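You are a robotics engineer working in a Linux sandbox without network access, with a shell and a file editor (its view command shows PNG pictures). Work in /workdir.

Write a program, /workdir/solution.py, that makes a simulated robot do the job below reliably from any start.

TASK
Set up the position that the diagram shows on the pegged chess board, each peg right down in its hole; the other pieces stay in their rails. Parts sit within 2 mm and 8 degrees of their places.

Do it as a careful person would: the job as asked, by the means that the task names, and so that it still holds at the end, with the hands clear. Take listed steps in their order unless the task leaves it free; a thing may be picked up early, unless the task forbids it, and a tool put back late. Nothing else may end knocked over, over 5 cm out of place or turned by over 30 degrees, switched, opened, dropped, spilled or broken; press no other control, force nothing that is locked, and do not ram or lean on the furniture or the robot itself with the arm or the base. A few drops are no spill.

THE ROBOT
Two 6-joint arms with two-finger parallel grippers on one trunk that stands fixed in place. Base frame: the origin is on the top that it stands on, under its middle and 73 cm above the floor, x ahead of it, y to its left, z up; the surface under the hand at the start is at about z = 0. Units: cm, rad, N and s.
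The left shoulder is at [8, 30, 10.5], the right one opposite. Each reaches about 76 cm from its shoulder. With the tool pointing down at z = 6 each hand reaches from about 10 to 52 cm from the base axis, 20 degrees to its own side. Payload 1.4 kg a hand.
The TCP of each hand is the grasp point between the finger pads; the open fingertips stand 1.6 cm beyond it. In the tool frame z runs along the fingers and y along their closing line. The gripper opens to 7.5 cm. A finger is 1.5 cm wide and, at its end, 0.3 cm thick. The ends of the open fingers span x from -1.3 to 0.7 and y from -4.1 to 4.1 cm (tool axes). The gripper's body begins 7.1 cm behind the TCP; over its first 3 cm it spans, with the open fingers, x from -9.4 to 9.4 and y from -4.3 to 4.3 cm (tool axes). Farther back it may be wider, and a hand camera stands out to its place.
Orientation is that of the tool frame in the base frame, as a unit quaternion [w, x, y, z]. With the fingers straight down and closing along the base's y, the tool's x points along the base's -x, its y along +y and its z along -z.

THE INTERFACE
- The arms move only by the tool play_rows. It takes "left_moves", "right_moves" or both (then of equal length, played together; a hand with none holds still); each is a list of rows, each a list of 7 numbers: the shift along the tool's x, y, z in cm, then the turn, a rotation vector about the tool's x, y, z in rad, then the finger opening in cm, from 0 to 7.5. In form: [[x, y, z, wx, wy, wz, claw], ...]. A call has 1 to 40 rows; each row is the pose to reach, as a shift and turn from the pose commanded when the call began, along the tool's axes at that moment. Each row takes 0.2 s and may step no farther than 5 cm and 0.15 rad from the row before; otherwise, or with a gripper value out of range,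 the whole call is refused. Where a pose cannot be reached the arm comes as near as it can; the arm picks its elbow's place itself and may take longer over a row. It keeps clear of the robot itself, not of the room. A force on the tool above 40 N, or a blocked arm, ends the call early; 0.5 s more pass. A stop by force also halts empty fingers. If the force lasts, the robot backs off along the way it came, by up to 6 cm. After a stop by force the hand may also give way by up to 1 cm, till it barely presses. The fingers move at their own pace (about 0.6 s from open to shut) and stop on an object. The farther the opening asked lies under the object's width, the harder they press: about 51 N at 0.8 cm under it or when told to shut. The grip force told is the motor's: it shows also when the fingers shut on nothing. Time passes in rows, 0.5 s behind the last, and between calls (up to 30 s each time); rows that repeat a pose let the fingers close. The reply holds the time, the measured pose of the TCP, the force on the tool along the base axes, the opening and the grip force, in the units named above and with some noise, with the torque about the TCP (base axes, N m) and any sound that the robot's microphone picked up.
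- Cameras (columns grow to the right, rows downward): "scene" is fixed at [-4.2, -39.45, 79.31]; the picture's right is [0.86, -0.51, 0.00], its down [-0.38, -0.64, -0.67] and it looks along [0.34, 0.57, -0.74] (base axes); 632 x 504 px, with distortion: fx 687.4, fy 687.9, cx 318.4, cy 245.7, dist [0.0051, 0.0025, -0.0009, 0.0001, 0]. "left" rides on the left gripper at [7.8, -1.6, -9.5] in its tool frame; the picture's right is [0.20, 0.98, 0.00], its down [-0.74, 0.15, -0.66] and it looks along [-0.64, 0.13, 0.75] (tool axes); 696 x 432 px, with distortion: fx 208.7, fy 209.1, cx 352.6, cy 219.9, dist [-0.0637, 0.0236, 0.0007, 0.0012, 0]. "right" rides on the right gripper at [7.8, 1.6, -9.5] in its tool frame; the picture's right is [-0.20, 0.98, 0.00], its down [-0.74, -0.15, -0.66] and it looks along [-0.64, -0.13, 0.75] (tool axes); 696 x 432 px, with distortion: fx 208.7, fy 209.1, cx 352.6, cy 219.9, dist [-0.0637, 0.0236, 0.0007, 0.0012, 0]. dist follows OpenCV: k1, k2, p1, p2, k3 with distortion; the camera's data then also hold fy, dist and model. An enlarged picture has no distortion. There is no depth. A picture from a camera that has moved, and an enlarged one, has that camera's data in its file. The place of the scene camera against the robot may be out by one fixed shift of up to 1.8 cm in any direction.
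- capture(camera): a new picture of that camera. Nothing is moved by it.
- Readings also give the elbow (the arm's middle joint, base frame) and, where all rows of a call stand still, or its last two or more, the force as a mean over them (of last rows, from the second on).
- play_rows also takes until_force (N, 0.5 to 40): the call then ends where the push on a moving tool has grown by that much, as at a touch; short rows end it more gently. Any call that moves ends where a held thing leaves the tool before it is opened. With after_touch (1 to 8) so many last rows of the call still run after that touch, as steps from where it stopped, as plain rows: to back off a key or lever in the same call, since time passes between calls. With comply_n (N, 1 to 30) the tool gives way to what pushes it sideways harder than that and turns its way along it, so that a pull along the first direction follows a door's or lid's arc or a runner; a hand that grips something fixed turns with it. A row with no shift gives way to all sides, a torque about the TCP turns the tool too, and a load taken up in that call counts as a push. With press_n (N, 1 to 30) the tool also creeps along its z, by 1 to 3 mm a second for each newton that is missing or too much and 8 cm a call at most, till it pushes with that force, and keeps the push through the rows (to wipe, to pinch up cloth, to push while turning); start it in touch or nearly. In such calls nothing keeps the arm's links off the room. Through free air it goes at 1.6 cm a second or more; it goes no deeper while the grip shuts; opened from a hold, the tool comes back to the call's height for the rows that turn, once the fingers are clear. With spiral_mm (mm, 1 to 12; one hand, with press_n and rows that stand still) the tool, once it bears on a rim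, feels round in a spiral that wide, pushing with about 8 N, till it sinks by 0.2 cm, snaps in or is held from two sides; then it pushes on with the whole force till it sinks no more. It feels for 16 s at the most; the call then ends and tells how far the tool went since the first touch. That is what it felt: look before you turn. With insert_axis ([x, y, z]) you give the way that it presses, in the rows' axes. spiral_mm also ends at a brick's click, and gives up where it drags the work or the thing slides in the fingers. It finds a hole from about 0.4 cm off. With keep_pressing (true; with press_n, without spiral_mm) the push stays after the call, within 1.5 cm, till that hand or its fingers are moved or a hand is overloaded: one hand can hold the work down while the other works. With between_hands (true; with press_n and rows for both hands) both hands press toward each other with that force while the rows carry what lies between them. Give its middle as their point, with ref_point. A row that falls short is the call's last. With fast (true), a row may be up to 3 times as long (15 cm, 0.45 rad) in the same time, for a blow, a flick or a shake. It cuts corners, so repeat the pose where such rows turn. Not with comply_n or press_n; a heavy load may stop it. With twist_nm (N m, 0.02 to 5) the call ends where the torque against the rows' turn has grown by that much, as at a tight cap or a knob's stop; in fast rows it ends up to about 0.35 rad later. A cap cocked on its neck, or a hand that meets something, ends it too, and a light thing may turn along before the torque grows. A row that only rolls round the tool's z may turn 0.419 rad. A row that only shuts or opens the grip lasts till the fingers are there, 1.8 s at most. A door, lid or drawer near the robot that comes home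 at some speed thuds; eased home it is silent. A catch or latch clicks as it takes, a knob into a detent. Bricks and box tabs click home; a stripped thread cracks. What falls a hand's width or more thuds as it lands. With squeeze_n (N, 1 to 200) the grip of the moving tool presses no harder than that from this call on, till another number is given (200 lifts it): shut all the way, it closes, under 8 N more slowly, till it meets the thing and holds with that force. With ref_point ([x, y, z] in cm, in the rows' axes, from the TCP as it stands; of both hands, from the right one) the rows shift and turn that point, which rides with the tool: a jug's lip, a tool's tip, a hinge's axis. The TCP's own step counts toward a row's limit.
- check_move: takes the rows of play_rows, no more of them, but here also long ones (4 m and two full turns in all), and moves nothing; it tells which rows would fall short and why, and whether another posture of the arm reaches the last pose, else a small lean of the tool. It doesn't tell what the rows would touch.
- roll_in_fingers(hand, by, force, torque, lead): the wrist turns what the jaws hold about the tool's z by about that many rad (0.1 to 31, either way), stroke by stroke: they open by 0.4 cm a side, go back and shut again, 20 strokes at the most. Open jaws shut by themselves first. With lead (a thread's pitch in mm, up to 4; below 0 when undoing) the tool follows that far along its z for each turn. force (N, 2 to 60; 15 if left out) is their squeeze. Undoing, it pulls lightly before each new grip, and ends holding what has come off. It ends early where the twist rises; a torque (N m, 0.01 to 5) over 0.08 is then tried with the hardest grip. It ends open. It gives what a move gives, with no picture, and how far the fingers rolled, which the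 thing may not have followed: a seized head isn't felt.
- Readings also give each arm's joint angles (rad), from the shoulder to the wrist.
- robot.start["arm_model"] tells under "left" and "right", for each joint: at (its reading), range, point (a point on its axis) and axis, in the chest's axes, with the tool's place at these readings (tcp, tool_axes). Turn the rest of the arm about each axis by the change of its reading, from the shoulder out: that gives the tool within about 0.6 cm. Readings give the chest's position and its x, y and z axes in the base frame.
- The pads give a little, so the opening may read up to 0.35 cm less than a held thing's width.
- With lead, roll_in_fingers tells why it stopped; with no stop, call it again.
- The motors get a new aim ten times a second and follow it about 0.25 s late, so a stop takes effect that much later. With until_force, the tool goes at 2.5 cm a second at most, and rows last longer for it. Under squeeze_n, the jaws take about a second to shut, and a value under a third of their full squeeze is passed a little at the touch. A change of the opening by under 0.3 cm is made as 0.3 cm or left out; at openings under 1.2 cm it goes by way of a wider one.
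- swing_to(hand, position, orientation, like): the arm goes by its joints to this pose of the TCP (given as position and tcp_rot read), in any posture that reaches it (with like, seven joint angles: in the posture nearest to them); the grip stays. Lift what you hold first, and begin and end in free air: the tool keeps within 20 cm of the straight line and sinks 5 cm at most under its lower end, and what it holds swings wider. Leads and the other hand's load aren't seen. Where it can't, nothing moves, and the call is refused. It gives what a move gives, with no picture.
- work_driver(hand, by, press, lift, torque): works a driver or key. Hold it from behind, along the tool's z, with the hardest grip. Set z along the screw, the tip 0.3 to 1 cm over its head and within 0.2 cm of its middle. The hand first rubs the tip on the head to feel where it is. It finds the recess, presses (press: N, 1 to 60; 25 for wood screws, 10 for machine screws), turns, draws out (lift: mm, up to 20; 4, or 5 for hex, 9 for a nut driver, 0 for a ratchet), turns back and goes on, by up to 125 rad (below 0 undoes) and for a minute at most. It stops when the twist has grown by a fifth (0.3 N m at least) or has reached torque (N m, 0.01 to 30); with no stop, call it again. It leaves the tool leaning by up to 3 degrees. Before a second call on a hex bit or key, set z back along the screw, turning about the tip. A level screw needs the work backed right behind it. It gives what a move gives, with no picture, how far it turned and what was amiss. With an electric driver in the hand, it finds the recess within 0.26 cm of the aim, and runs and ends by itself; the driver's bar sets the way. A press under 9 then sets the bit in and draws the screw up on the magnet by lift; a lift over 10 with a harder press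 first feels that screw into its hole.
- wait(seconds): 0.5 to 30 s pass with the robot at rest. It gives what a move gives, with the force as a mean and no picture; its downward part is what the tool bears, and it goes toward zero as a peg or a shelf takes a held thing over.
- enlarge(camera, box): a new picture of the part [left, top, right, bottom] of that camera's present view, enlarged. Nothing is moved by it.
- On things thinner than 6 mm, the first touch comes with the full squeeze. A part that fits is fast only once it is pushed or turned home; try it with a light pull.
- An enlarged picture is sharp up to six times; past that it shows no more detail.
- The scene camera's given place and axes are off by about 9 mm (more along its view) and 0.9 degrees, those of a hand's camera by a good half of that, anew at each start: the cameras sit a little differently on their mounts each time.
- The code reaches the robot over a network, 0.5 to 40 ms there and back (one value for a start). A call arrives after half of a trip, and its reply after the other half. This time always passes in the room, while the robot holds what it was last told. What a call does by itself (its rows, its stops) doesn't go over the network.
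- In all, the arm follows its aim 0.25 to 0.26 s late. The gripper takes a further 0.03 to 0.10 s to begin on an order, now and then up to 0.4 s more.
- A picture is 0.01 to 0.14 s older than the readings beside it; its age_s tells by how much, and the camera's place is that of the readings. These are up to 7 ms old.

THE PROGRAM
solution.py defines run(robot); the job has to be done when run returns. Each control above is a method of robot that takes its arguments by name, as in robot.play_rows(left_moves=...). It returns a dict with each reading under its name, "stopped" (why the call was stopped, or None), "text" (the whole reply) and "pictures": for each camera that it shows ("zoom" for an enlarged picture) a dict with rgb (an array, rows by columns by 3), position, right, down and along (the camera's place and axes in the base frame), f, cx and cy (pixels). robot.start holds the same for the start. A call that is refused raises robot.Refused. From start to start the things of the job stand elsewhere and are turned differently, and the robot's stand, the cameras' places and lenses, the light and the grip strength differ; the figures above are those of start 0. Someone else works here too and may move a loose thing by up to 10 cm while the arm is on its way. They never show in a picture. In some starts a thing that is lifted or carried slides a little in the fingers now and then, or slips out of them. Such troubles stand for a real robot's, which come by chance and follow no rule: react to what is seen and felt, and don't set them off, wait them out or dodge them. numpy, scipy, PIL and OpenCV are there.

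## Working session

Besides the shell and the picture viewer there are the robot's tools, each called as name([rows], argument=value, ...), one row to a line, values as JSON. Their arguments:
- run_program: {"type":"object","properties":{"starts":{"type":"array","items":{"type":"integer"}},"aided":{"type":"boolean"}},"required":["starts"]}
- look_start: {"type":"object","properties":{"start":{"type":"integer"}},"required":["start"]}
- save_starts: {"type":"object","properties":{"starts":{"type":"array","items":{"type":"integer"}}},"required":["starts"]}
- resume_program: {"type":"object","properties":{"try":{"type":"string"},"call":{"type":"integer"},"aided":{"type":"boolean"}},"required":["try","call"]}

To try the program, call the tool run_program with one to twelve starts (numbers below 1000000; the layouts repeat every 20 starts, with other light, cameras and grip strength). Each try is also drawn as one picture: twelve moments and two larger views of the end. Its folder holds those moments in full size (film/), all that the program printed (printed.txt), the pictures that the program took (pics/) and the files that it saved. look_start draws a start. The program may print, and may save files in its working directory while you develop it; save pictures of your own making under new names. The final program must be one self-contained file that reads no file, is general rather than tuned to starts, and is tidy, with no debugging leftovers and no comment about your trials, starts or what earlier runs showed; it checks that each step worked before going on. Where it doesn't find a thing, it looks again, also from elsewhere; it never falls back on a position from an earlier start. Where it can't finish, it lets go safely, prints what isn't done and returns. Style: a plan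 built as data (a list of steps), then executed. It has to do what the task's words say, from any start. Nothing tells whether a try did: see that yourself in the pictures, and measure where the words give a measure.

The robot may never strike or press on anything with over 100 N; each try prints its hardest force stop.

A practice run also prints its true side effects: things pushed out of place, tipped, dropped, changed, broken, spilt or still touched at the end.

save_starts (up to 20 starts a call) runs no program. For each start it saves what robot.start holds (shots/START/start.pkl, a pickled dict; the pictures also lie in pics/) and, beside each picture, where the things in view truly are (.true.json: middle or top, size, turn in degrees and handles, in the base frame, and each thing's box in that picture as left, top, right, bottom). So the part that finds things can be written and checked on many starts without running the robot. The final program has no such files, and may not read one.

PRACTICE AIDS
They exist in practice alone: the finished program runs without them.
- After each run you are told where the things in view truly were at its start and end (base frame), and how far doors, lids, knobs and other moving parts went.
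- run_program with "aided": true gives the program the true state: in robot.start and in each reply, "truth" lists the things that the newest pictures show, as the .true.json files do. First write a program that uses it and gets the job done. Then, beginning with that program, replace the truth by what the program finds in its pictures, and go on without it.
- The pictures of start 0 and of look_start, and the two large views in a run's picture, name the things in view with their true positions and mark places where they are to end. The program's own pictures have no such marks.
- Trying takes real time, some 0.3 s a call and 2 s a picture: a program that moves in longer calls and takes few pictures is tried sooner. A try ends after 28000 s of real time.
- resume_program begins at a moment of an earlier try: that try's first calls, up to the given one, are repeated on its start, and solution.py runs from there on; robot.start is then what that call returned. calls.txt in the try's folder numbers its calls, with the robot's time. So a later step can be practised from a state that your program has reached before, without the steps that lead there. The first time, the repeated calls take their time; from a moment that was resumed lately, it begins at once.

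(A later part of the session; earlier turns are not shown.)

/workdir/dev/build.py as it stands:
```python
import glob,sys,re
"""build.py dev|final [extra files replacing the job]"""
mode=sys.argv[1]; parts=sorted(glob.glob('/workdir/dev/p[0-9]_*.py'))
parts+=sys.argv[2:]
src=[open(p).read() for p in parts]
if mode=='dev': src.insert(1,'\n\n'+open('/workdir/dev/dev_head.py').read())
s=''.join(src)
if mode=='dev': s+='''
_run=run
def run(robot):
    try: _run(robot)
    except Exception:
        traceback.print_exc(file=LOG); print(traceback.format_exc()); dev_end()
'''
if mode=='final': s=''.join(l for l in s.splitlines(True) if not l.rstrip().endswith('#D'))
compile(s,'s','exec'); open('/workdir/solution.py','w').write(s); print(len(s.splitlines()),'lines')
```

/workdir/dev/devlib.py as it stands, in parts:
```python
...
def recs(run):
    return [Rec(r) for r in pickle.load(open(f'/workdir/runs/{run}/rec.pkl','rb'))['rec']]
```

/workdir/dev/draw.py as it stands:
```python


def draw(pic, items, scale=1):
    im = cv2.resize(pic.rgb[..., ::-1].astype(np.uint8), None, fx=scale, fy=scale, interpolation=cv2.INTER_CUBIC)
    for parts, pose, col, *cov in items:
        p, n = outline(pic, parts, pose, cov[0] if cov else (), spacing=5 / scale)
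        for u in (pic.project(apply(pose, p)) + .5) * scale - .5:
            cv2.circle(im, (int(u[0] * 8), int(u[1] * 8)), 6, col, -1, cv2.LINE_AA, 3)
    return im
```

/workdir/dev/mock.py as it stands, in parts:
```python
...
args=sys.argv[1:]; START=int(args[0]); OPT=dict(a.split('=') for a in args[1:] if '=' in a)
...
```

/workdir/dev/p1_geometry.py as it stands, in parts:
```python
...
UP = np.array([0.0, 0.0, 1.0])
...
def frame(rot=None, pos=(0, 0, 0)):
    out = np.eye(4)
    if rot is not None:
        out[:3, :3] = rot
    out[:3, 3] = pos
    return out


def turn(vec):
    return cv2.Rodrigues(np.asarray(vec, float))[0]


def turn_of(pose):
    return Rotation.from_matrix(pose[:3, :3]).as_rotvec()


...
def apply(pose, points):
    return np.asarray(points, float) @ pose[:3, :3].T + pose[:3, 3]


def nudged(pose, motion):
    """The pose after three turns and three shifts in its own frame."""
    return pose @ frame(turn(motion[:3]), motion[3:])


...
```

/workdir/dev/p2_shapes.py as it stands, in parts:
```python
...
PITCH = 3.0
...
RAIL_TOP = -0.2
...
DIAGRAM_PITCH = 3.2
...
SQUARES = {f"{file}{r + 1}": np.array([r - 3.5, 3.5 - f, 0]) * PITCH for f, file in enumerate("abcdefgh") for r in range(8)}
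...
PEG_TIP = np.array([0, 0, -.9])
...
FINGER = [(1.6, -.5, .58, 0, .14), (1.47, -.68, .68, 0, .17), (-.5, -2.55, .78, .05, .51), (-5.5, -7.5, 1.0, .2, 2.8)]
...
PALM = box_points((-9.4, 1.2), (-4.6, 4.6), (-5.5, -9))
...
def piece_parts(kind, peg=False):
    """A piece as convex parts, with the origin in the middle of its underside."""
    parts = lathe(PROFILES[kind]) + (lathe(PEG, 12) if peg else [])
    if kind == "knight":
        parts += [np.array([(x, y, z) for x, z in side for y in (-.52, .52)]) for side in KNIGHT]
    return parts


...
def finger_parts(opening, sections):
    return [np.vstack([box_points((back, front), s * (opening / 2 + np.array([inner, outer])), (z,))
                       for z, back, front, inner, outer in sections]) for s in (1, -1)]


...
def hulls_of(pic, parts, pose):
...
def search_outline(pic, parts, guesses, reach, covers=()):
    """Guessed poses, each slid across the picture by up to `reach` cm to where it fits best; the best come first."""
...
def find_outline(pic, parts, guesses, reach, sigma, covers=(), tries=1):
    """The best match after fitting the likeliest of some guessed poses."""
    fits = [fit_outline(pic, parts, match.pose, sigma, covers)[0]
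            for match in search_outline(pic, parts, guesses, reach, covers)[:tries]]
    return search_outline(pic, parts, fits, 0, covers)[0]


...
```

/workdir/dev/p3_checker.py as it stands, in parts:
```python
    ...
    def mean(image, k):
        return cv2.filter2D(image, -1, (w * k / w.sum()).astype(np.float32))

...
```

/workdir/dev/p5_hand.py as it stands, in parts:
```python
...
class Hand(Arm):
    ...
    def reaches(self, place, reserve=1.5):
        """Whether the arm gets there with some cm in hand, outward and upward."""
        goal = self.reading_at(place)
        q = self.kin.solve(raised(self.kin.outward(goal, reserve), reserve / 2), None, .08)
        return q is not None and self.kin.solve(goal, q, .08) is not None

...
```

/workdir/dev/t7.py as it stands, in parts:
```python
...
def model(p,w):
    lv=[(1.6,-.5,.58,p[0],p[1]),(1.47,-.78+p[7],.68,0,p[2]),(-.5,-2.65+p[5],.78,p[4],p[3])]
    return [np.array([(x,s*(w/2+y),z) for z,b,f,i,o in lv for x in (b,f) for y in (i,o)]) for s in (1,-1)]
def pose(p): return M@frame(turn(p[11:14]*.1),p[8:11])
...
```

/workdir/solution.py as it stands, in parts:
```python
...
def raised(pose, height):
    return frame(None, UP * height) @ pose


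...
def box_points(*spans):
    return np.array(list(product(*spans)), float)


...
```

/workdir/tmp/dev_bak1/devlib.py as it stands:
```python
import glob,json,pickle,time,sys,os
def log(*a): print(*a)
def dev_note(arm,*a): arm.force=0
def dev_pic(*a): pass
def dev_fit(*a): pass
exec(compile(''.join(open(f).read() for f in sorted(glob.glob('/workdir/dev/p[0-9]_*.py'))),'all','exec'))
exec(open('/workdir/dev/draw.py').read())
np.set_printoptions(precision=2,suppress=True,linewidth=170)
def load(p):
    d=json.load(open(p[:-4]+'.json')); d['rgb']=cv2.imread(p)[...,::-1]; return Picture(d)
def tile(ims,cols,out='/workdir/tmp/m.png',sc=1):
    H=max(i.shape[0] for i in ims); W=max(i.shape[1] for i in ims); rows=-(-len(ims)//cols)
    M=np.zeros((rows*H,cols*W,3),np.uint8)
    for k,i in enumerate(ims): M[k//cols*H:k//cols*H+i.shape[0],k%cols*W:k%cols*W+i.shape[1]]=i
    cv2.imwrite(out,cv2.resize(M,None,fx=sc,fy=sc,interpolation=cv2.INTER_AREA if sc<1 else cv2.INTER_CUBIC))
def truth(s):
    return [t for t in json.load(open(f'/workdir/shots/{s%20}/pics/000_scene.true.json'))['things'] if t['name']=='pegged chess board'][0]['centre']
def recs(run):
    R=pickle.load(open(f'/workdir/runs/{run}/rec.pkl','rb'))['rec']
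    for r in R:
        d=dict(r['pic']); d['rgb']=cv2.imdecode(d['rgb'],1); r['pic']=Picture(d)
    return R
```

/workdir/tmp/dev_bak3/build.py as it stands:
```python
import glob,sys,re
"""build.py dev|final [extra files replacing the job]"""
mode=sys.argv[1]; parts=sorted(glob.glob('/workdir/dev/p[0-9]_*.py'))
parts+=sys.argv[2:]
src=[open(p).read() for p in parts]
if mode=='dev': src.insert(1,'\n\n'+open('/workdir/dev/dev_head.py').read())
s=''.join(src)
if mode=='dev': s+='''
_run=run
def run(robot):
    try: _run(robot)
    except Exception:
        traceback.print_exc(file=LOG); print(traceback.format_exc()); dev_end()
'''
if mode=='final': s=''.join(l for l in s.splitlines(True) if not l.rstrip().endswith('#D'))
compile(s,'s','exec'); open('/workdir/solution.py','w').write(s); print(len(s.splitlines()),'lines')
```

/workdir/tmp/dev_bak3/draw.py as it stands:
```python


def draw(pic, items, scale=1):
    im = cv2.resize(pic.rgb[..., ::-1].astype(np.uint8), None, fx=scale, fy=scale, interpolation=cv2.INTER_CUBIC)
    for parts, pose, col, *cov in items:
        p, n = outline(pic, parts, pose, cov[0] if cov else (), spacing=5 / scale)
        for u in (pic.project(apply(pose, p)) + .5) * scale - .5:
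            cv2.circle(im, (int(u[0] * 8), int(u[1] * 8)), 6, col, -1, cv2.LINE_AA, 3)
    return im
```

```bash
cd /workdir/dev && cat > t48.py <<'E'
exec(open('devlib.py').read())
for run in sys.argv[1:]:
    R=recs(run); print(run)
    for k,r in enumerate(R[:-1]):
        if r['piece']==('white','knight') and r.f>230:
            pic,F=r['pic'],r['fingers']; H=R[k+1]['held']
            if H is None: continue
            cov=hulls_of(pic,finger_parts(r['width'],FINGER[:3])+finger_parts(r['width'],FINGER[2:])+[PALM],F)
            parts=piece_parts('knight',True)
            m0=search_outline(pic,parts,[F@H],0,cov)[0]
            g=[F@frame(turn([0,np.radians(p),0]))@H@frame(turn(UP*np.radians(y))) for y in range(-40,41,8) for p in range(-16,17,4)]
            m=find_outline(pic,parts,g,.5,[.05,.05,.1,.2,.2,.2],cov,tries=4)
            d=inv(F@H)@m.pose
            print('  t%.0f w%.2f askew %.0f  now %.2f %.1f  best %.2f %.1f'%(r['t'],r['width'],np.degrees(np.arctan2(H[1,0],-H[0,0])),m0.support,m0.evidence,m.support,m.evidence),d[:3,3],np.degrees(turn_of(d)),'tip',apply(d,PEG_TIP)-PEG_TIP)
E
python t48.py 022_start120 022_start121 022_start123 022_start124 022_start127 022_start128
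```

```text
022_start120
  t213 w2.32 askew -60  now 0.79 4.8  best 0.78 4.7 [-0.01 -0.03  0.02] [-0.46 -0.54 -3.1 ] tip [ 0.   -0.04  0.02]
  t218 w2.32 askew -61  now 0.66 3.4  best 0.76 4.5 [-0.09 -0.21  0.12] [-5.48  0.65  3.16] tip [-0.1  -0.3   0.12]
  t220 w2.32 askew -61  now 0.66 3.5  best 0.67 3.6 [-0.08 -0.11  0.02] [-5.29  2.13 10.95] tip [-0.1  -0.2   0.03]
  t224 w2.32 askew -61  now 0.67 3.5  best 0.71 4.0 [-0.11 -0.23  0.15] [-4.01  0.8  -0.23] tip [-0.12 -0.3   0.15]
  t230 w2.32 askew -65  now 0.55 2.4  best 0.63 3.4 [-0.11 -0.25  0.07] [ -4.83   0.21 -10.86] tip [-0.12 -0.32  0.08]
  t236 w2.32 askew -64  now 0.78 5.1  best 0.81 5.4 [ 0.03  0.12 -0.01] [ 1.25  0.42 -1.  ] tip [ 0.02  0.14 -0.01]
  t246 w2.32 askew -63  now 0.64 3.4  best 0.66 3.7 [0.05 0.17 0.01] [ 3.18 -0.82 -0.23] tip [0.07 0.22 0.01]
022_start121
  t219 w2.32 askew -61  now 0.82 5.0  best 0.80 4.8 [-0.   -0.01  0.02] [ 0.38 -0.15 -0.  ] tip [-0.   -0.01  0.02]
  t224 w2.32 askew -59  now 0.79 4.8  best 0.81 5.0 [-0.   -0.   -0.01] [-0.42  0.08 -0.82] tip [-0.   -0.01 -0.01]
  t226 w2.32 askew -59  now 0.75 4.3  best 0.74 4.2 [-0.01 -0.01 -0.  ] [-0.35  0.2  -0.19] tip [-0.01 -0.02 -0.  ]
  t229 w2.32 askew -59  now 0.75 4.3  best 0.74 4.3 [ 0.03  0.07 -0.04] [  2.07  -1.6  -16.91] tip [ 0.06  0.1  -0.04]
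  t234 w2.32 askew -59  now 0.81 4.9  best 0.81 5.0 [-0.  0.  0.] [ 0.12 -0.01  0.12] tip [0. 0. 0.]
022_start123
  t233 w2.33 askew -59  now 0.80 4.9  best 0.79 5.1 [-0.   -0.03  0.02] [-1.08 -1.26 -6.17] tip [ 0.02 -0.05  0.02]
  t239 w2.33 askew -58  now 0.78 4.6  best 0.77 4.6 [-0.   -0.    0.01] [ 0.27 -0.11  0.33] tip [0.   0.   0.01]
  t241 w2.33 askew -59  now 0.72 4.0  best 0.74 4.2 [ 0.  0. -0.] [-0.21 -0.03 -0.58] tip [ 0. -0. -0.]
  t246 w2.33 askew -59  now 0.79 4.7  best 0.79 4.8 [ 0.    0.01 -0.01] [-0.18  0.05 -0.3 ] tip [ 0.    0.   -0.01]
  t251 w2.33 askew -60  now 0.79 4.8  best 0.80 4.9 [ 0. -0. -0.] [-0.1  -0.03 -0.49] tip [ 0. -0. -0.]
022_start124
  t234 w2.34 askew -60  now 0.79 4.7  best 0.81 4.8 [0.   0.01 0.02] [ 2.11 -0.66  0.24] tip [0.02 0.05 0.02]
  t239 w2.34 askew -57  now 0.76 4.4  best 0.77 4.5 [ 0.    0.02 -0.01] [-0.19  0.34  1.16] tip [-0.    0.01 -0.01]
  t240 w2.34 askew -56  now 0.76 4.5  best 0.77 4.4 [-0.  0. -0.] [0.1  0.04 0.68] tip [-0.  0. -0.]
  t247 w2.34 askew -56  now 0.75 4.3  best 0.75 4.3 [-0.    0.01  0.  ] [0.58 0.26 2.32] tip [-0.01  0.02  0.  ]
  t253 w2.34 askew -56  now 0.76 4.4  best 0.77 4.6 [-0.08 -0.17  0.17] [ 1.06 -0.76 -7.81] tip [-0.06 -0.15  0.17]
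022_start127
  t210 w2.32 askew -60  now 0.78 4.6  best 0.80 4.7 [-0.01 -0.04  0.05] [ 1.23 -0.36 -0.04] tip [-0.01 -0.02  0.05]
  t216 w2.34 askew -60  now 0.76 4.3  best 0.76 4.3 [-0.   -0.01  0.01] [ 0.25 -0.04  0.04] tip [-0.   -0.01  0.01]
  t218 w2.32 askew -59  now 0.73 4.1  best 0.73 4.1 [ 0.01  0.02 -0.01] [ 0.87 -0.92 -8.87] tip [ 0.03  0.03 -0.01]
  t222 w2.32 askew -59  now 0.73 4.0  best 0.74 4.1 [-0. -0.  0.] [-0.1  -0.07 -0.63] tip [-0.   -0.01  0.  ]
  t227 w2.32 askew -60  now 0.80 4.8  best 0.79 4.6 [-0.   -0.01  0.01] [ 0.22 -0.33 -0.82] tip [ 0.   -0.    0.01]
022_start128
  t235 w2.33 askew -61  now 0.79 4.7  best 0.81 4.8 [-0.01 -0.02  0.03] [ 0.76 -0.36  0.06] tip [-0.   -0.01  0.03]
  t240 w2.33 askew -61  now 0.79 4.7  best 0.80 4.8 [-0.01 -0.02  0.03] [ 0.62 -0.15  0.95] tip [-0.01 -0.01  0.03]
  t242 w2.33 askew -61  now 0.81 4.9  best 0.81 4.9 [-0. -0.  0.] [-0.03  0.   -0.12] tip [-0. -0.  0.]
  t250 w2.33 askew -61  now 0.82 4.9  best 0.81 4.8 [-0.   -0.01  0.01] [ 0.17 -0.04  0.18] tip [-0.   -0.    0.01]
  t255 w2.33 askew -61  now 0.81 4.8  best 0.83 5.1 [ 0.    0.   -0.01] [-0.3   0.07 -0.02] tip [ 0.   -0.   -0.01]
```

```bash
cd /workdir/dev && nproc && cat > t49.py <<'E'
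exec(open('devlib.py').read())
from multiprocessing import Pool
cv2.setNumThreads(1)
def one(run):
    R=recs(run); out=[]
    for k,r in enumerate(R[:-1]):
        if r['piece'] and r.f>230 and r['held'] is not None and R[k+1]['held'] is not None and not np.allclose(r['held'],R[k+1]['held']):
            pic,F=r['pic'],r['fingers']; H=r['held']
            cov=hulls_of(pic,finger_parts(r['width'],FINGER[:3])+finger_parts(r['width'],FINGER[2:])+[PALM],F)
            eye=inv(F)[:3,3]; sl=F@frame(turn([0,np.arctan2(-eye[0],-eye[2]),0])); held=inv(sl)@F@H
            peg=True
            parts=[apply(held,p) for p in piece_parts(r['piece'][1],peg)]
            g=[nudged(sl,[0,0,np.radians(t),0,0,0]) for t in (0,-2,2,-4,4,-6,6,-8,8)]
            m=find_outline(pic,parts,g,.25,[.03,.06,.03,.3,.1,.2],cov)
            res=[]
            for step,tries in ((8,3),(4,6)):
                t0=time.time()
                s=[nudged(m.pose,[0,np.radians(p),0,0,0,d]) for p,d in product(range(-40,41,step),(-.6,0,.6))]
                sm=find_outline(pic,parts,s,1.2,[.03,.1,.03,.4,.1,.4],cov,tries=tries)
                d=inv(m.pose)@sm.pose
                res.append((sm.evidence-m.evidence,np.degrees(turn_of(d))[1],norm(apply(d@held,PEG_TIP)-apply(held,PEG_TIP)),time.time()-t0))
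            out.append((run,r['t'],r['piece'][1],m.support,res))
    return out
with Pool(4) as p: O=sum(p.map(one,sys.argv[1:]),[])
print(len(O),np.mean([[x[3] for x in o[4]] for o in O],0))
for o in O:
    if max(x[0] for x in o[4])>.35: print(o[0],'t%.0f'%o[1],o[2],'%.2f'%o[3],' | '.join('dE %.2f piv %.1f tip %.2f'%x[:3] for x in o[4]))
E
timeout 560 python t49.py $(cd ../runs; ls -d 022_*)
```

```text
2
441 [0.41 0.79]
022_start120 t140 pawn 0.80 dE 0.54 piv 4.0 tip 0.09 | dE 0.63 piv 2.7 tip 0.06
022_start120 t142 pawn 0.83 dE 0.26 piv 5.0 tip 0.12 | dE 0.50 piv 3.3 tip 0.08
022_start120 t147 pawn 0.84 dE 0.28 piv 3.6 tip 0.08 | dE 0.40 piv 2.7 tip 0.06
022_start120 t218 knight 0.66 dE 0.20 piv -0.1 tip 0.12 | dE 0.59 piv 2.4 tip 0.24
022_start120 t236 knight 0.48 dE 0.47 piv -1.7 tip 0.09 | dE 0.47 piv -1.7 tip 0.09
022_start121 t68 king 0.78 dE 0.50 piv 0.6 tip 0.24 | dE 0.50 piv 0.6 tip 0.24
022_start123 t158 pawn 0.83 dE 0.40 piv 3.0 tip 0.09 | dE 0.40 piv 3.0 tip 0.09
022_start123 t160 pawn 0.84 dE 0.35 piv 3.6 tip 0.08 | dE 0.35 piv 3.6 tip 0.08
022_start123 t206 king 0.72 dE 0.37 piv -0.2 tip 0.01 | dE 0.40 piv -0.2 tip 0.01
022_start124 t95 king 0.82 dE 0.40 piv 2.2 tip 0.05 | dE 0.40 piv 2.2 tip 0.05
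022_start124 t206 king 0.70 dE 0.59 piv 2.9 tip 0.29 | dE 0.63 piv 0.4 tip 0.34
022_start124 t211 king 0.63 dE 1.75 piv 2.6 tip 0.54 | dE 1.85 piv 6.3 tip 0.53
022_start124 t271 rook 0.71 dE 0.81 piv -5.4 tip 0.37 | dE 0.82 piv -5.0 tip 0.36
022_start124 t276 rook 0.71 dE 0.57 piv 3.8 tip 0.28 | dE 0.57 piv 3.8 tip 0.28
022_start124 t281 rook 0.67 dE 0.32 piv -5.1 tip 0.35 | dE 0.43 piv 4.4 tip 0.28
022_start127 t72 king 0.85 dE 0.38 piv 0.9 tip 0.05 | dE 0.38 piv 0.9 tip 0.05
022_start127 t249 rook 0.67 dE 0.83 piv -4.5 tip 0.34 | dE 0.84 piv -4.1 tip 0.35
022_start127 t255 rook 0.69 dE 0.30 piv -1.2 tip 0.44 | dE 0.47 piv 3.5 tip 0.38
022_start127 t257 rook 0.70 dE 0.53 piv -5.5 tip 0.35 | dE 0.53 piv -5.5 tip 0.35
022_start128 t77 king 0.82 dE 0.02 piv 5.4 tip 0.13 | dE 0.43 piv 2.1 tip 0.07
022_start128 t91 king 0.83 dE 0.15 piv 0.2 tip 0.01 | dE 0.36 piv 0.9 tip 0.02
022_start128 t119 bishop 0.81 dE -0.08 piv -0.6 tip 0.03 | dE 0.50 piv 3.5 tip 0.15
022_start128 t205 king 0.79 dE -0.02 piv -0.7 tip 0.03 | dE 0.60 piv 2.3 tip 0.12
022_start129 t69 king 0.83 dE -0.08 piv -0.6 tip 0.03 | dE 0.41 piv 1.0 tip 0.19
022_start129 t242 knight 0.78 dE 0.30 piv 3.7 tip 0.09 | dE 0.45 piv 2.7 tip 0.17
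022_start130 t74 king 0.82 dE 0.43 piv 1.3 tip 0.07 | dE 0.43 piv 1.3 tip 0.07
022_start130 t80 king 0.79 dE 0.13 piv 4.4 tip 0.08 | dE 0.36 piv 1.1 tip 0.05
022_start132 t70 king 0.82 dE 0.36 piv 2.7 tip 0.07 | dE 0.36 piv 2.7 tip 0.07
022_start132 t180 king 0.76 dE 0.43 piv 4.7 tip 0.10 | dE 0.54 piv 4.4 tip 0.09
022_start132 t182 king 0.69 dE 0.42 piv 4.5 tip 0.08 | dE 0.82 piv 3.8 tip 0.08
022_start132 t191 king 0.72 dE -0.08 piv 4.2 tip 0.13 | dE 0.46 piv 3.3 tip 0.15
022_start132 t252 rook 0.65 dE 0.66 piv -3.5 tip 0.07 | dE 0.66 piv -3.5 tip 0.07
022_start132 t256 rook 0.67 dE 0.14 piv -5.8 tip 0.36 | dE 0.42 piv 2.3 tip 0.05
022_start132 t294 pawn 0.73 dE 0.20 piv 5.3 tip 0.12 | dE 0.37 piv 4.5 tip 0.10
022_start133 t86 king 0.80 dE 0.44 piv 2.3 tip 0.07 | dE 0.34 piv 1.9 tip 0.05
022_start133 t223 king 0.75 dE 0.07 piv -0.1 tip 0.01 | dE 0.36 piv 0.0 tip 0.00
022_start135 t149 pawn 0.81 dE 0.38 piv 3.3 tip 0.08 | dE 0.38 piv 3.3 tip 0.08
022_start137 t226 knight 0.78 dE 0.07 piv -0.3 tip 0.01 | dE 0.49 piv 3.6 tip 0.23
022_start137 t291 pawn 0.64 dE 0.50 piv -2.2 tip 0.15 | dE 0.50 piv -2.2 tip 0.15
```

```bash
cd /workdir && cat > /tmp/st2.py <<'E'
import glob,re
n=0
for f in sorted(glob.glob('/workdir/runs/0*_start*/log.txt')):
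    cur=None; last=''
    for l in open(f):
        m=re.search(r'STEP (\w+) (\w+) ?(.*)',l)
        if m:
            cur=m.group(1)+' '+m.group(3); n+=m.group(1)=='carry'
        if ' held ' in l: last=l.strip()
        if 'SLID' in l: print(f.split('/')[-2],cur,'|',re.sub(r'\s+',' ',last)[:170])
print(n)
E
python /tmp/st2.py; cat runs/022_start120/printed.txt | head -30; ls runs/022_start120
```

```text
013_start20 pick the black pawn g6 | 150 held 0.65 2.7 [-0.04 0.21 0.02] [ 0.23 0.47 -0.63] slid 0.67 3.0 [-0.05 0.18 0.27] [ 0.13 3.25 -0.58] w 1.41
013_start20 pick the white knight f4 | 224 held 0.79 4.8 [-0.04 0.16 -0.02] [ 0.6 0. -0.88] slid 0.80 4.8 [-0.03 0.15 -0.11] [ 0.6 -1.02 -0.84] w 2.34
013_start22 pick the white knight f4 | 212 held 0.67 3.6 [-0.05 0.2 -0.03] [-0.16 -0.18 -0.13] slid 0.78 4.7 [-0.01 0.24 -0.38] [ 0.48 -3.13 -1.33] w 2.32
013_start22 carry the white knight f4 | 217 held 0.68 3.6 [ 0.08 -0.08 0.02] [-0.16 0.55 0.04] slid 0.79 4.8 [0. 0.01 0.02] [ 0.78 3.45 -1.81] w 2.3
013_start24 pick the white king g2 | 172 held 0.79 5.7 [ 0.02 0.16 -0.02] [-0.04 -0.75 0.07] slid 0.82 6.2 [-0.02 0.13 -0.21] [ 0.03 -0.97 0.12] w 1.69
013_start32 pick the black king c7 | 64 held 0.79 5.9 [0. 0.18 0.02] [ 0.36 -0.14 -1.09] slid 0.80 6.1 [-0.04 0.15 0.21] [ 0.18 2. -0.85] w 1.68
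018_start43 insert the black king c7 | 82 held 0.78 6.5 [ 0.01 0. -0.01] [ 0.05 1.2 -0.33] slid 0.83 7.4 [-0.14 -0.01 0.13] [-0.04 9.11 0.43] w 1.72
018_start43 carry the black pawn g6 | 173 held 0.79 3.3 [-0.02 0. -0.01] [-0.07 1.42 0.31] slid 0.86 4.0 [-0.07 -0.02 0.05] [-0.24 4.71 0.71] w 1.43
018_start46 pick the black king c7 | 72 held 0.75 5.8 [-0.08 -0.03 -0. ] [ 0.01 -0.1 2.01] slid 0.84 7.1 [-0.11 -0.07 0.29] [-0.18 3.14 2.32] w 1.72
018_start50 pick the white rook d1 | 231 held 0.70 2.8 [-0.1 -0.16 0.02] [-0.11 0.91 3.78] slid 0.80 3.6 [-0.11 -0.17 -0.31] [-0.21 -1.08 3.46] w 1.73
018_start52 insert the white knight f4 | 237 held 0.57 2.5 [ 0.05 0.13 -0.02] [-0.43 0.24 -2.94] slid 0.81 5.2 [0.09 0.07 0.51] [-0.8 1.77 -0.8 ] w 2.35
018_start55 insert the black king c7 | 81 held 0.79 6.4 [-0.05 -0. -0.01] [-0.05 1.35 -0.12] slid 0.83 7.1 [-0.16 -0. 0.01] [-0.03 6.42 0.44] w 1.72
018_start55 insert the black king c7 | 97 held 0.70 4.9 [0.04 0. 0.01] [ 0.02 -0.42 -0.19] slid 0.84 7.1 [ 0.08 -0.07 0.52] [-0.03 3.22 0.43] w 1.72
022_start120 insert the white knight f4 | 236 held 0.48 1.5 [-0.07 0.02 -0.01] [-0.1 0.76 -3.94] slid 0.79 4.7 [-0.39 0.43 0.05] [ -0.35 29.12 -10.88] w 2.32
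022_start124 insert the white king g2 | 211 held 0.63 3.6 [ 0.05 -0.02 -0.04] [ 0.09 -0.81 -0.07] slid 0.77 5.4 [-0.21 0. -0.09] [ 0.44 6.06 -0.94] w 1.72
229
The diagram shows: white pawn b3, black king c7, white rook d1, black bishop e6, white knight f4, white king g2, black pawn g6
The position is set up.
calls.txt
film
film.png
fits0.jpg
fits1.jpg
fits2.jpg
log.txt
pics
printed.txt
rec.pkl
solution.py
```

```bash
cd /workdir/dev && awk 'length>120 && !/#D$/ {print FILENAME":"FNR": "$0}' p[0-9]_*.py; sed -n 312,332p p7_job.py; cat mk.sh
```

```text
p2_shapes.py:12: SQUARES = {f"{file}{r + 1}": np.array([r - 3.5, 3.5 - f, 0]) * PITCH for f, file in enumerate("abcdefgh") for r in range(8)}
p2_shapes.py:13: RAILS = {side: {f"{side} rail {k + 1}": np.array([4.6 * k - 11.5, 20.5 * sign - 1.4 * (-1) ** k, RAIL_TOP]) for k in range(6)}
p2_shapes.py:16: LIGHT_SPOTS = np.array([middle + (.8, .8, 0) for middle in SQUARES.values() if (middle[0] - middle[1]) / PITCH % 2 == 0])
p2_shapes.py:177:             step = np.linalg.solve(jac.T @ (jac * w[:, None]) + np.diag(stiffness), jac.T @ (w * seen) - stiffness * away)
p3_checker.py:172:     return np.vstack([SQUARES[name] / PITCH + box_points((-.5, .5), (-.5, .5), (0,)) for name in squares]) * DIAGRAM_PITCH
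p4_arm.py:13:         self.at, self.range, self.points, axes = (np.array(model[k])[self.used] for k in ("at", "range", "point", "axis"))
p4_arm.py:82:         return {f"{self.side}_moves": [[*step[:3, 3].tolist(), *turn_of(step).tolist(), self.opening] for step in steps]}
p5_hand.py:102:         return hulls_of(pic, finger_parts(opening, FINGER[:3]) + finger_parts(opening, FINGER[2:]) + [PALM], self.fingers)
p6_plan.py:93:         way[k] = next((raised(place, -dip) for dip in np.arange(0, 12, .5) if hand.reaches(raised(place, -dip), 0)), None)
                return
            hand.adjust(hover @ inv(hand.held), apply(hand.held, PEG_TIP), .06)

    def press_in(self, hand, seat, forces):
        """Lower the peg and press it home, harder while it stands proud; tells whether it went in."""
        for force in forces:
            goal = seat @ inv(hand.held)
            hand.move(goal, step=.25)
            log("    lowered", (hand.place @ hand.held)[:3, 3] - seat[:3, 3], hand.force)  #D
            hand.bear_down(hand.reading_at(goal), force)
            log("    pressed", force, (hand.place @ hand.held)[:3, 3] - seat[:3, 3], np.degrees(turn_of(inv(goal) @ hand.place)), hand.force)  #D
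            hand.relax()
            self.look(hand)
            pose = self.measure_held(hand, peg=False)
            height = hand.height_of(pose, seat)
            log("    height %.2f" % height, pose[:3, 3] - seat[:3, 3], "tilt %.1f" % np.degrees(np.arccos(pose[2, 2])))  #D
            if not .15 < height < 1.1:
                break
        return height < .3 and norm(pose[:3, 3] - seat[:3, 3]) < .6 and pose[2, 2] > .98

    def insert(self, hand, move):
#!/bin/bash
# mk.sh "args1" "args2" ... : run mocks two at a time
cd /workdir/dev; printf '%s\n' "$@" | OMP_NUM_THREADS=1 xargs -P2 -I{} sh -c 'o=$(python mock.py {} 2>&1 | grep -v "^The diagram"); s=$(echo {} | cut -d" " -f1); echo "== {}"; echo "$o"; [ -n "$PLAN" ] && grep -h "plan" /workdir/tmp/mock$s/log.txt; true'
```

```bash
cd /workdir/dev && cat > /tmp/ed.py <<'E'
def rep(f,a,b):
    s=open(f).read(); assert s.count(a)==1,(f,a); open(f,'w').write(s.replace(a,b))
rep('p2_shapes.py','* PITCH for f, file in enumerate("abcdefgh") for r in range(8)}','* PITCH\n           for f, file in enumerate("abcdefgh") for r in range(8)}')
rep('p2_shapes.py',' RAIL_TOP]) for k in range(6)}\n         for side',' RAIL_TOP])\n                for k in range(6)}\n         for side')
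rep('p2_shapes.py','for middle in SQUARES.values() if (middle[0]','for middle in SQUARES.values()\n                        if (middle[0]')
rep('p2_shapes.py','np.diag(stiffness), jac.T','np.diag(stiffness),\n                                   jac.T')
rep('p3_checker.py','    return np.vstack([SQUARES[name] / PITCH + box_points((-.5, .5), (-.5, .5), (0,)) for name in squares]) * DIAGRAM_PITCH',
 '    corners = box_points((-.5, .5), (-.5, .5), (0,))\n    return np.vstack([SQUARES[name] / PITCH + corners for name in squares]) * DIAGRAM_PITCH')
rep('p4_arm.py','(np.array(model[k])[self.used] for k in','(np.array(model[key])[self.used]\n                                                  for key in')
rep('p4_arm.py','        return {f"{self.side}_moves": [[*step[:3, 3].tolist(), *turn_of(step).tolist(), self.opening] for step in steps]}',
 '        rows = [[*step[:3, 3].tolist(), *turn_of(step).tolist(), self.opening] for step in steps]\n        return {f"{self.side}_moves": rows}')
rep('p5_hand.py','        return hulls_of(pic, finger_parts(opening, FINGER[:3]) + finger_parts(opening, FINGER[2:]) + [PALM], self.fingers)',
 '        parts = finger_parts(opening, FINGER[:3]) + finger_parts(opening, FINGER[2:]) + [PALM]\n        return hulls_of(pic, parts, self.fingers)')
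rep('p6_plan.py','        way[k] = next((raised(place, -dip) for dip in np.arange(0, 12, .5) if hand.reaches(raised(place, -dip), 0)), None)',
 '        dipped = (raised(place, -dip) for dip in np.arange(0, 12, .5))\n        way[k] = next((lower for lower in dipped if hand.reaches(lower, 0)), None)')
rep('p7_job.py','"""Lower the peg and press it home, harder while it stands proud; tells whether it went in."""','"""Lower the peg and press it home, harder while it stands proud over its hole; tells whether it went in."""')
rep('p7_job.py','            if not .15 < height < 1.1:\n','            if not .15 < height < 1.1 or norm(pose[:2, 3] - seat[:2, 3]) > .4:\n')
E
python /tmp/ed.py && awk 'length>120 && !/#D$/ {print FILENAME":"FNR": "$0}' p[0-9]_*.py; python build.py final && cat > /tmp/unused.py <<'E'
import ast,re,collections
s=open('/workdir/solution.py').read(); t=ast.parse(s)
names=set()
for n in ast.walk(t):
    if isinstance(n,(ast.FunctionDef,ast.ClassDef)): names.add(n.name)
    if isinstance(n,(ast.Import,ast.ImportFrom)): names|={(a.asname or a.name) for a in n.names}
for n in t.body:
    if isinstance(n,ast.Assign):
        for x in ast.walk(n.targets[0]):
            if isinstance(x,ast.Name): names.add(x.id)
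print([n for n in names if len(re.findall(r'\b'+re.escape(n)+r'\b',s))<2])
for f in ast.walk(t):
    if isinstance(f,ast.FunctionDef):
        st={x.id for x in ast.walk(f) if isinstance(x,ast.Name) and isinstance(x.ctx,ast.Store)}|{a.arg for a in f.args.args}
        ld={x.id for x in ast.walk(f) if isinstance(x,ast.Name) and isinstance(x.ctx,ast.Load)}
        u=st-ld-{'_','self'}
        if u: print(f.name,u)
attrs=collections.Counter(); stores=set()
for x in ast.walk(t):
    if isinstance(x,ast.Attribute):
        if isinstance(x.ctx,ast.Store): stores.add(x.attr)
        else: attrs[x.attr]+=1
print([a for a in stores if not attrs[a]])
E
python /tmp/unused.py; ./mk.sh "0" "12 slide=1,2 move=100"
```

```text
1397 lines
['run', '__str__', 'MAT_TOP']
[]
== 0
The position is set up.
END 0 t 216 calls 300 pics 133 real 46 wrook:d1 wpawn:b3 wking:g2 wknight:f4 bbishop:e6 bking:c7 bpawn:g6
== 12 slide=1,2 move=100
MOCK: slid
MOCK: slid
MOCK: moved [ 35.7 -16.    3.3]
Trouble in step 'insert': the left arm can't reach
Trouble in step 'insert': the right camera lost the board
Trouble in step 'insert': the right camera lost the board
Trouble in step 'insert': the right camera lost the board
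The position is set up.
END 12 t 311 calls 393 pics 175 real 66 wrook:d1 wpawn:b3 wking:g2 wknight:f4 bbishop:e6 bking:c7 bpawn:g6
```

```bash
cd /workdir/dev && grep -n MAT_TOP *.py | cut -c1-140; sed -i '/^MAT_TOP = /d' p2_shapes.py; grep -q MAT_TOP mock.py && sed -i '0,/^import/s//MAT_TOP=-2.4\nimport/' mock.py; python build.py final; python /tmp/unused.py; cp ../solution.py ../tmp/final_v2.py; rm -rf ../tmp/dev_bak4; cp -r . ../tmp/dev_bak4; grep -n "open(\|log(\|#D\|truth" ../solution.py; head -3 mock.py
```

```text
p2_shapes.py:9:MAT_TOP = -2.4
1396 lines
['run', '__str__']
[]
"""Crude offline stand-in for the robot: python mock.py START [seed] [key=value ...]"""
import sys,os,pickle,json,time,copy
import numpy as np, cv2
```

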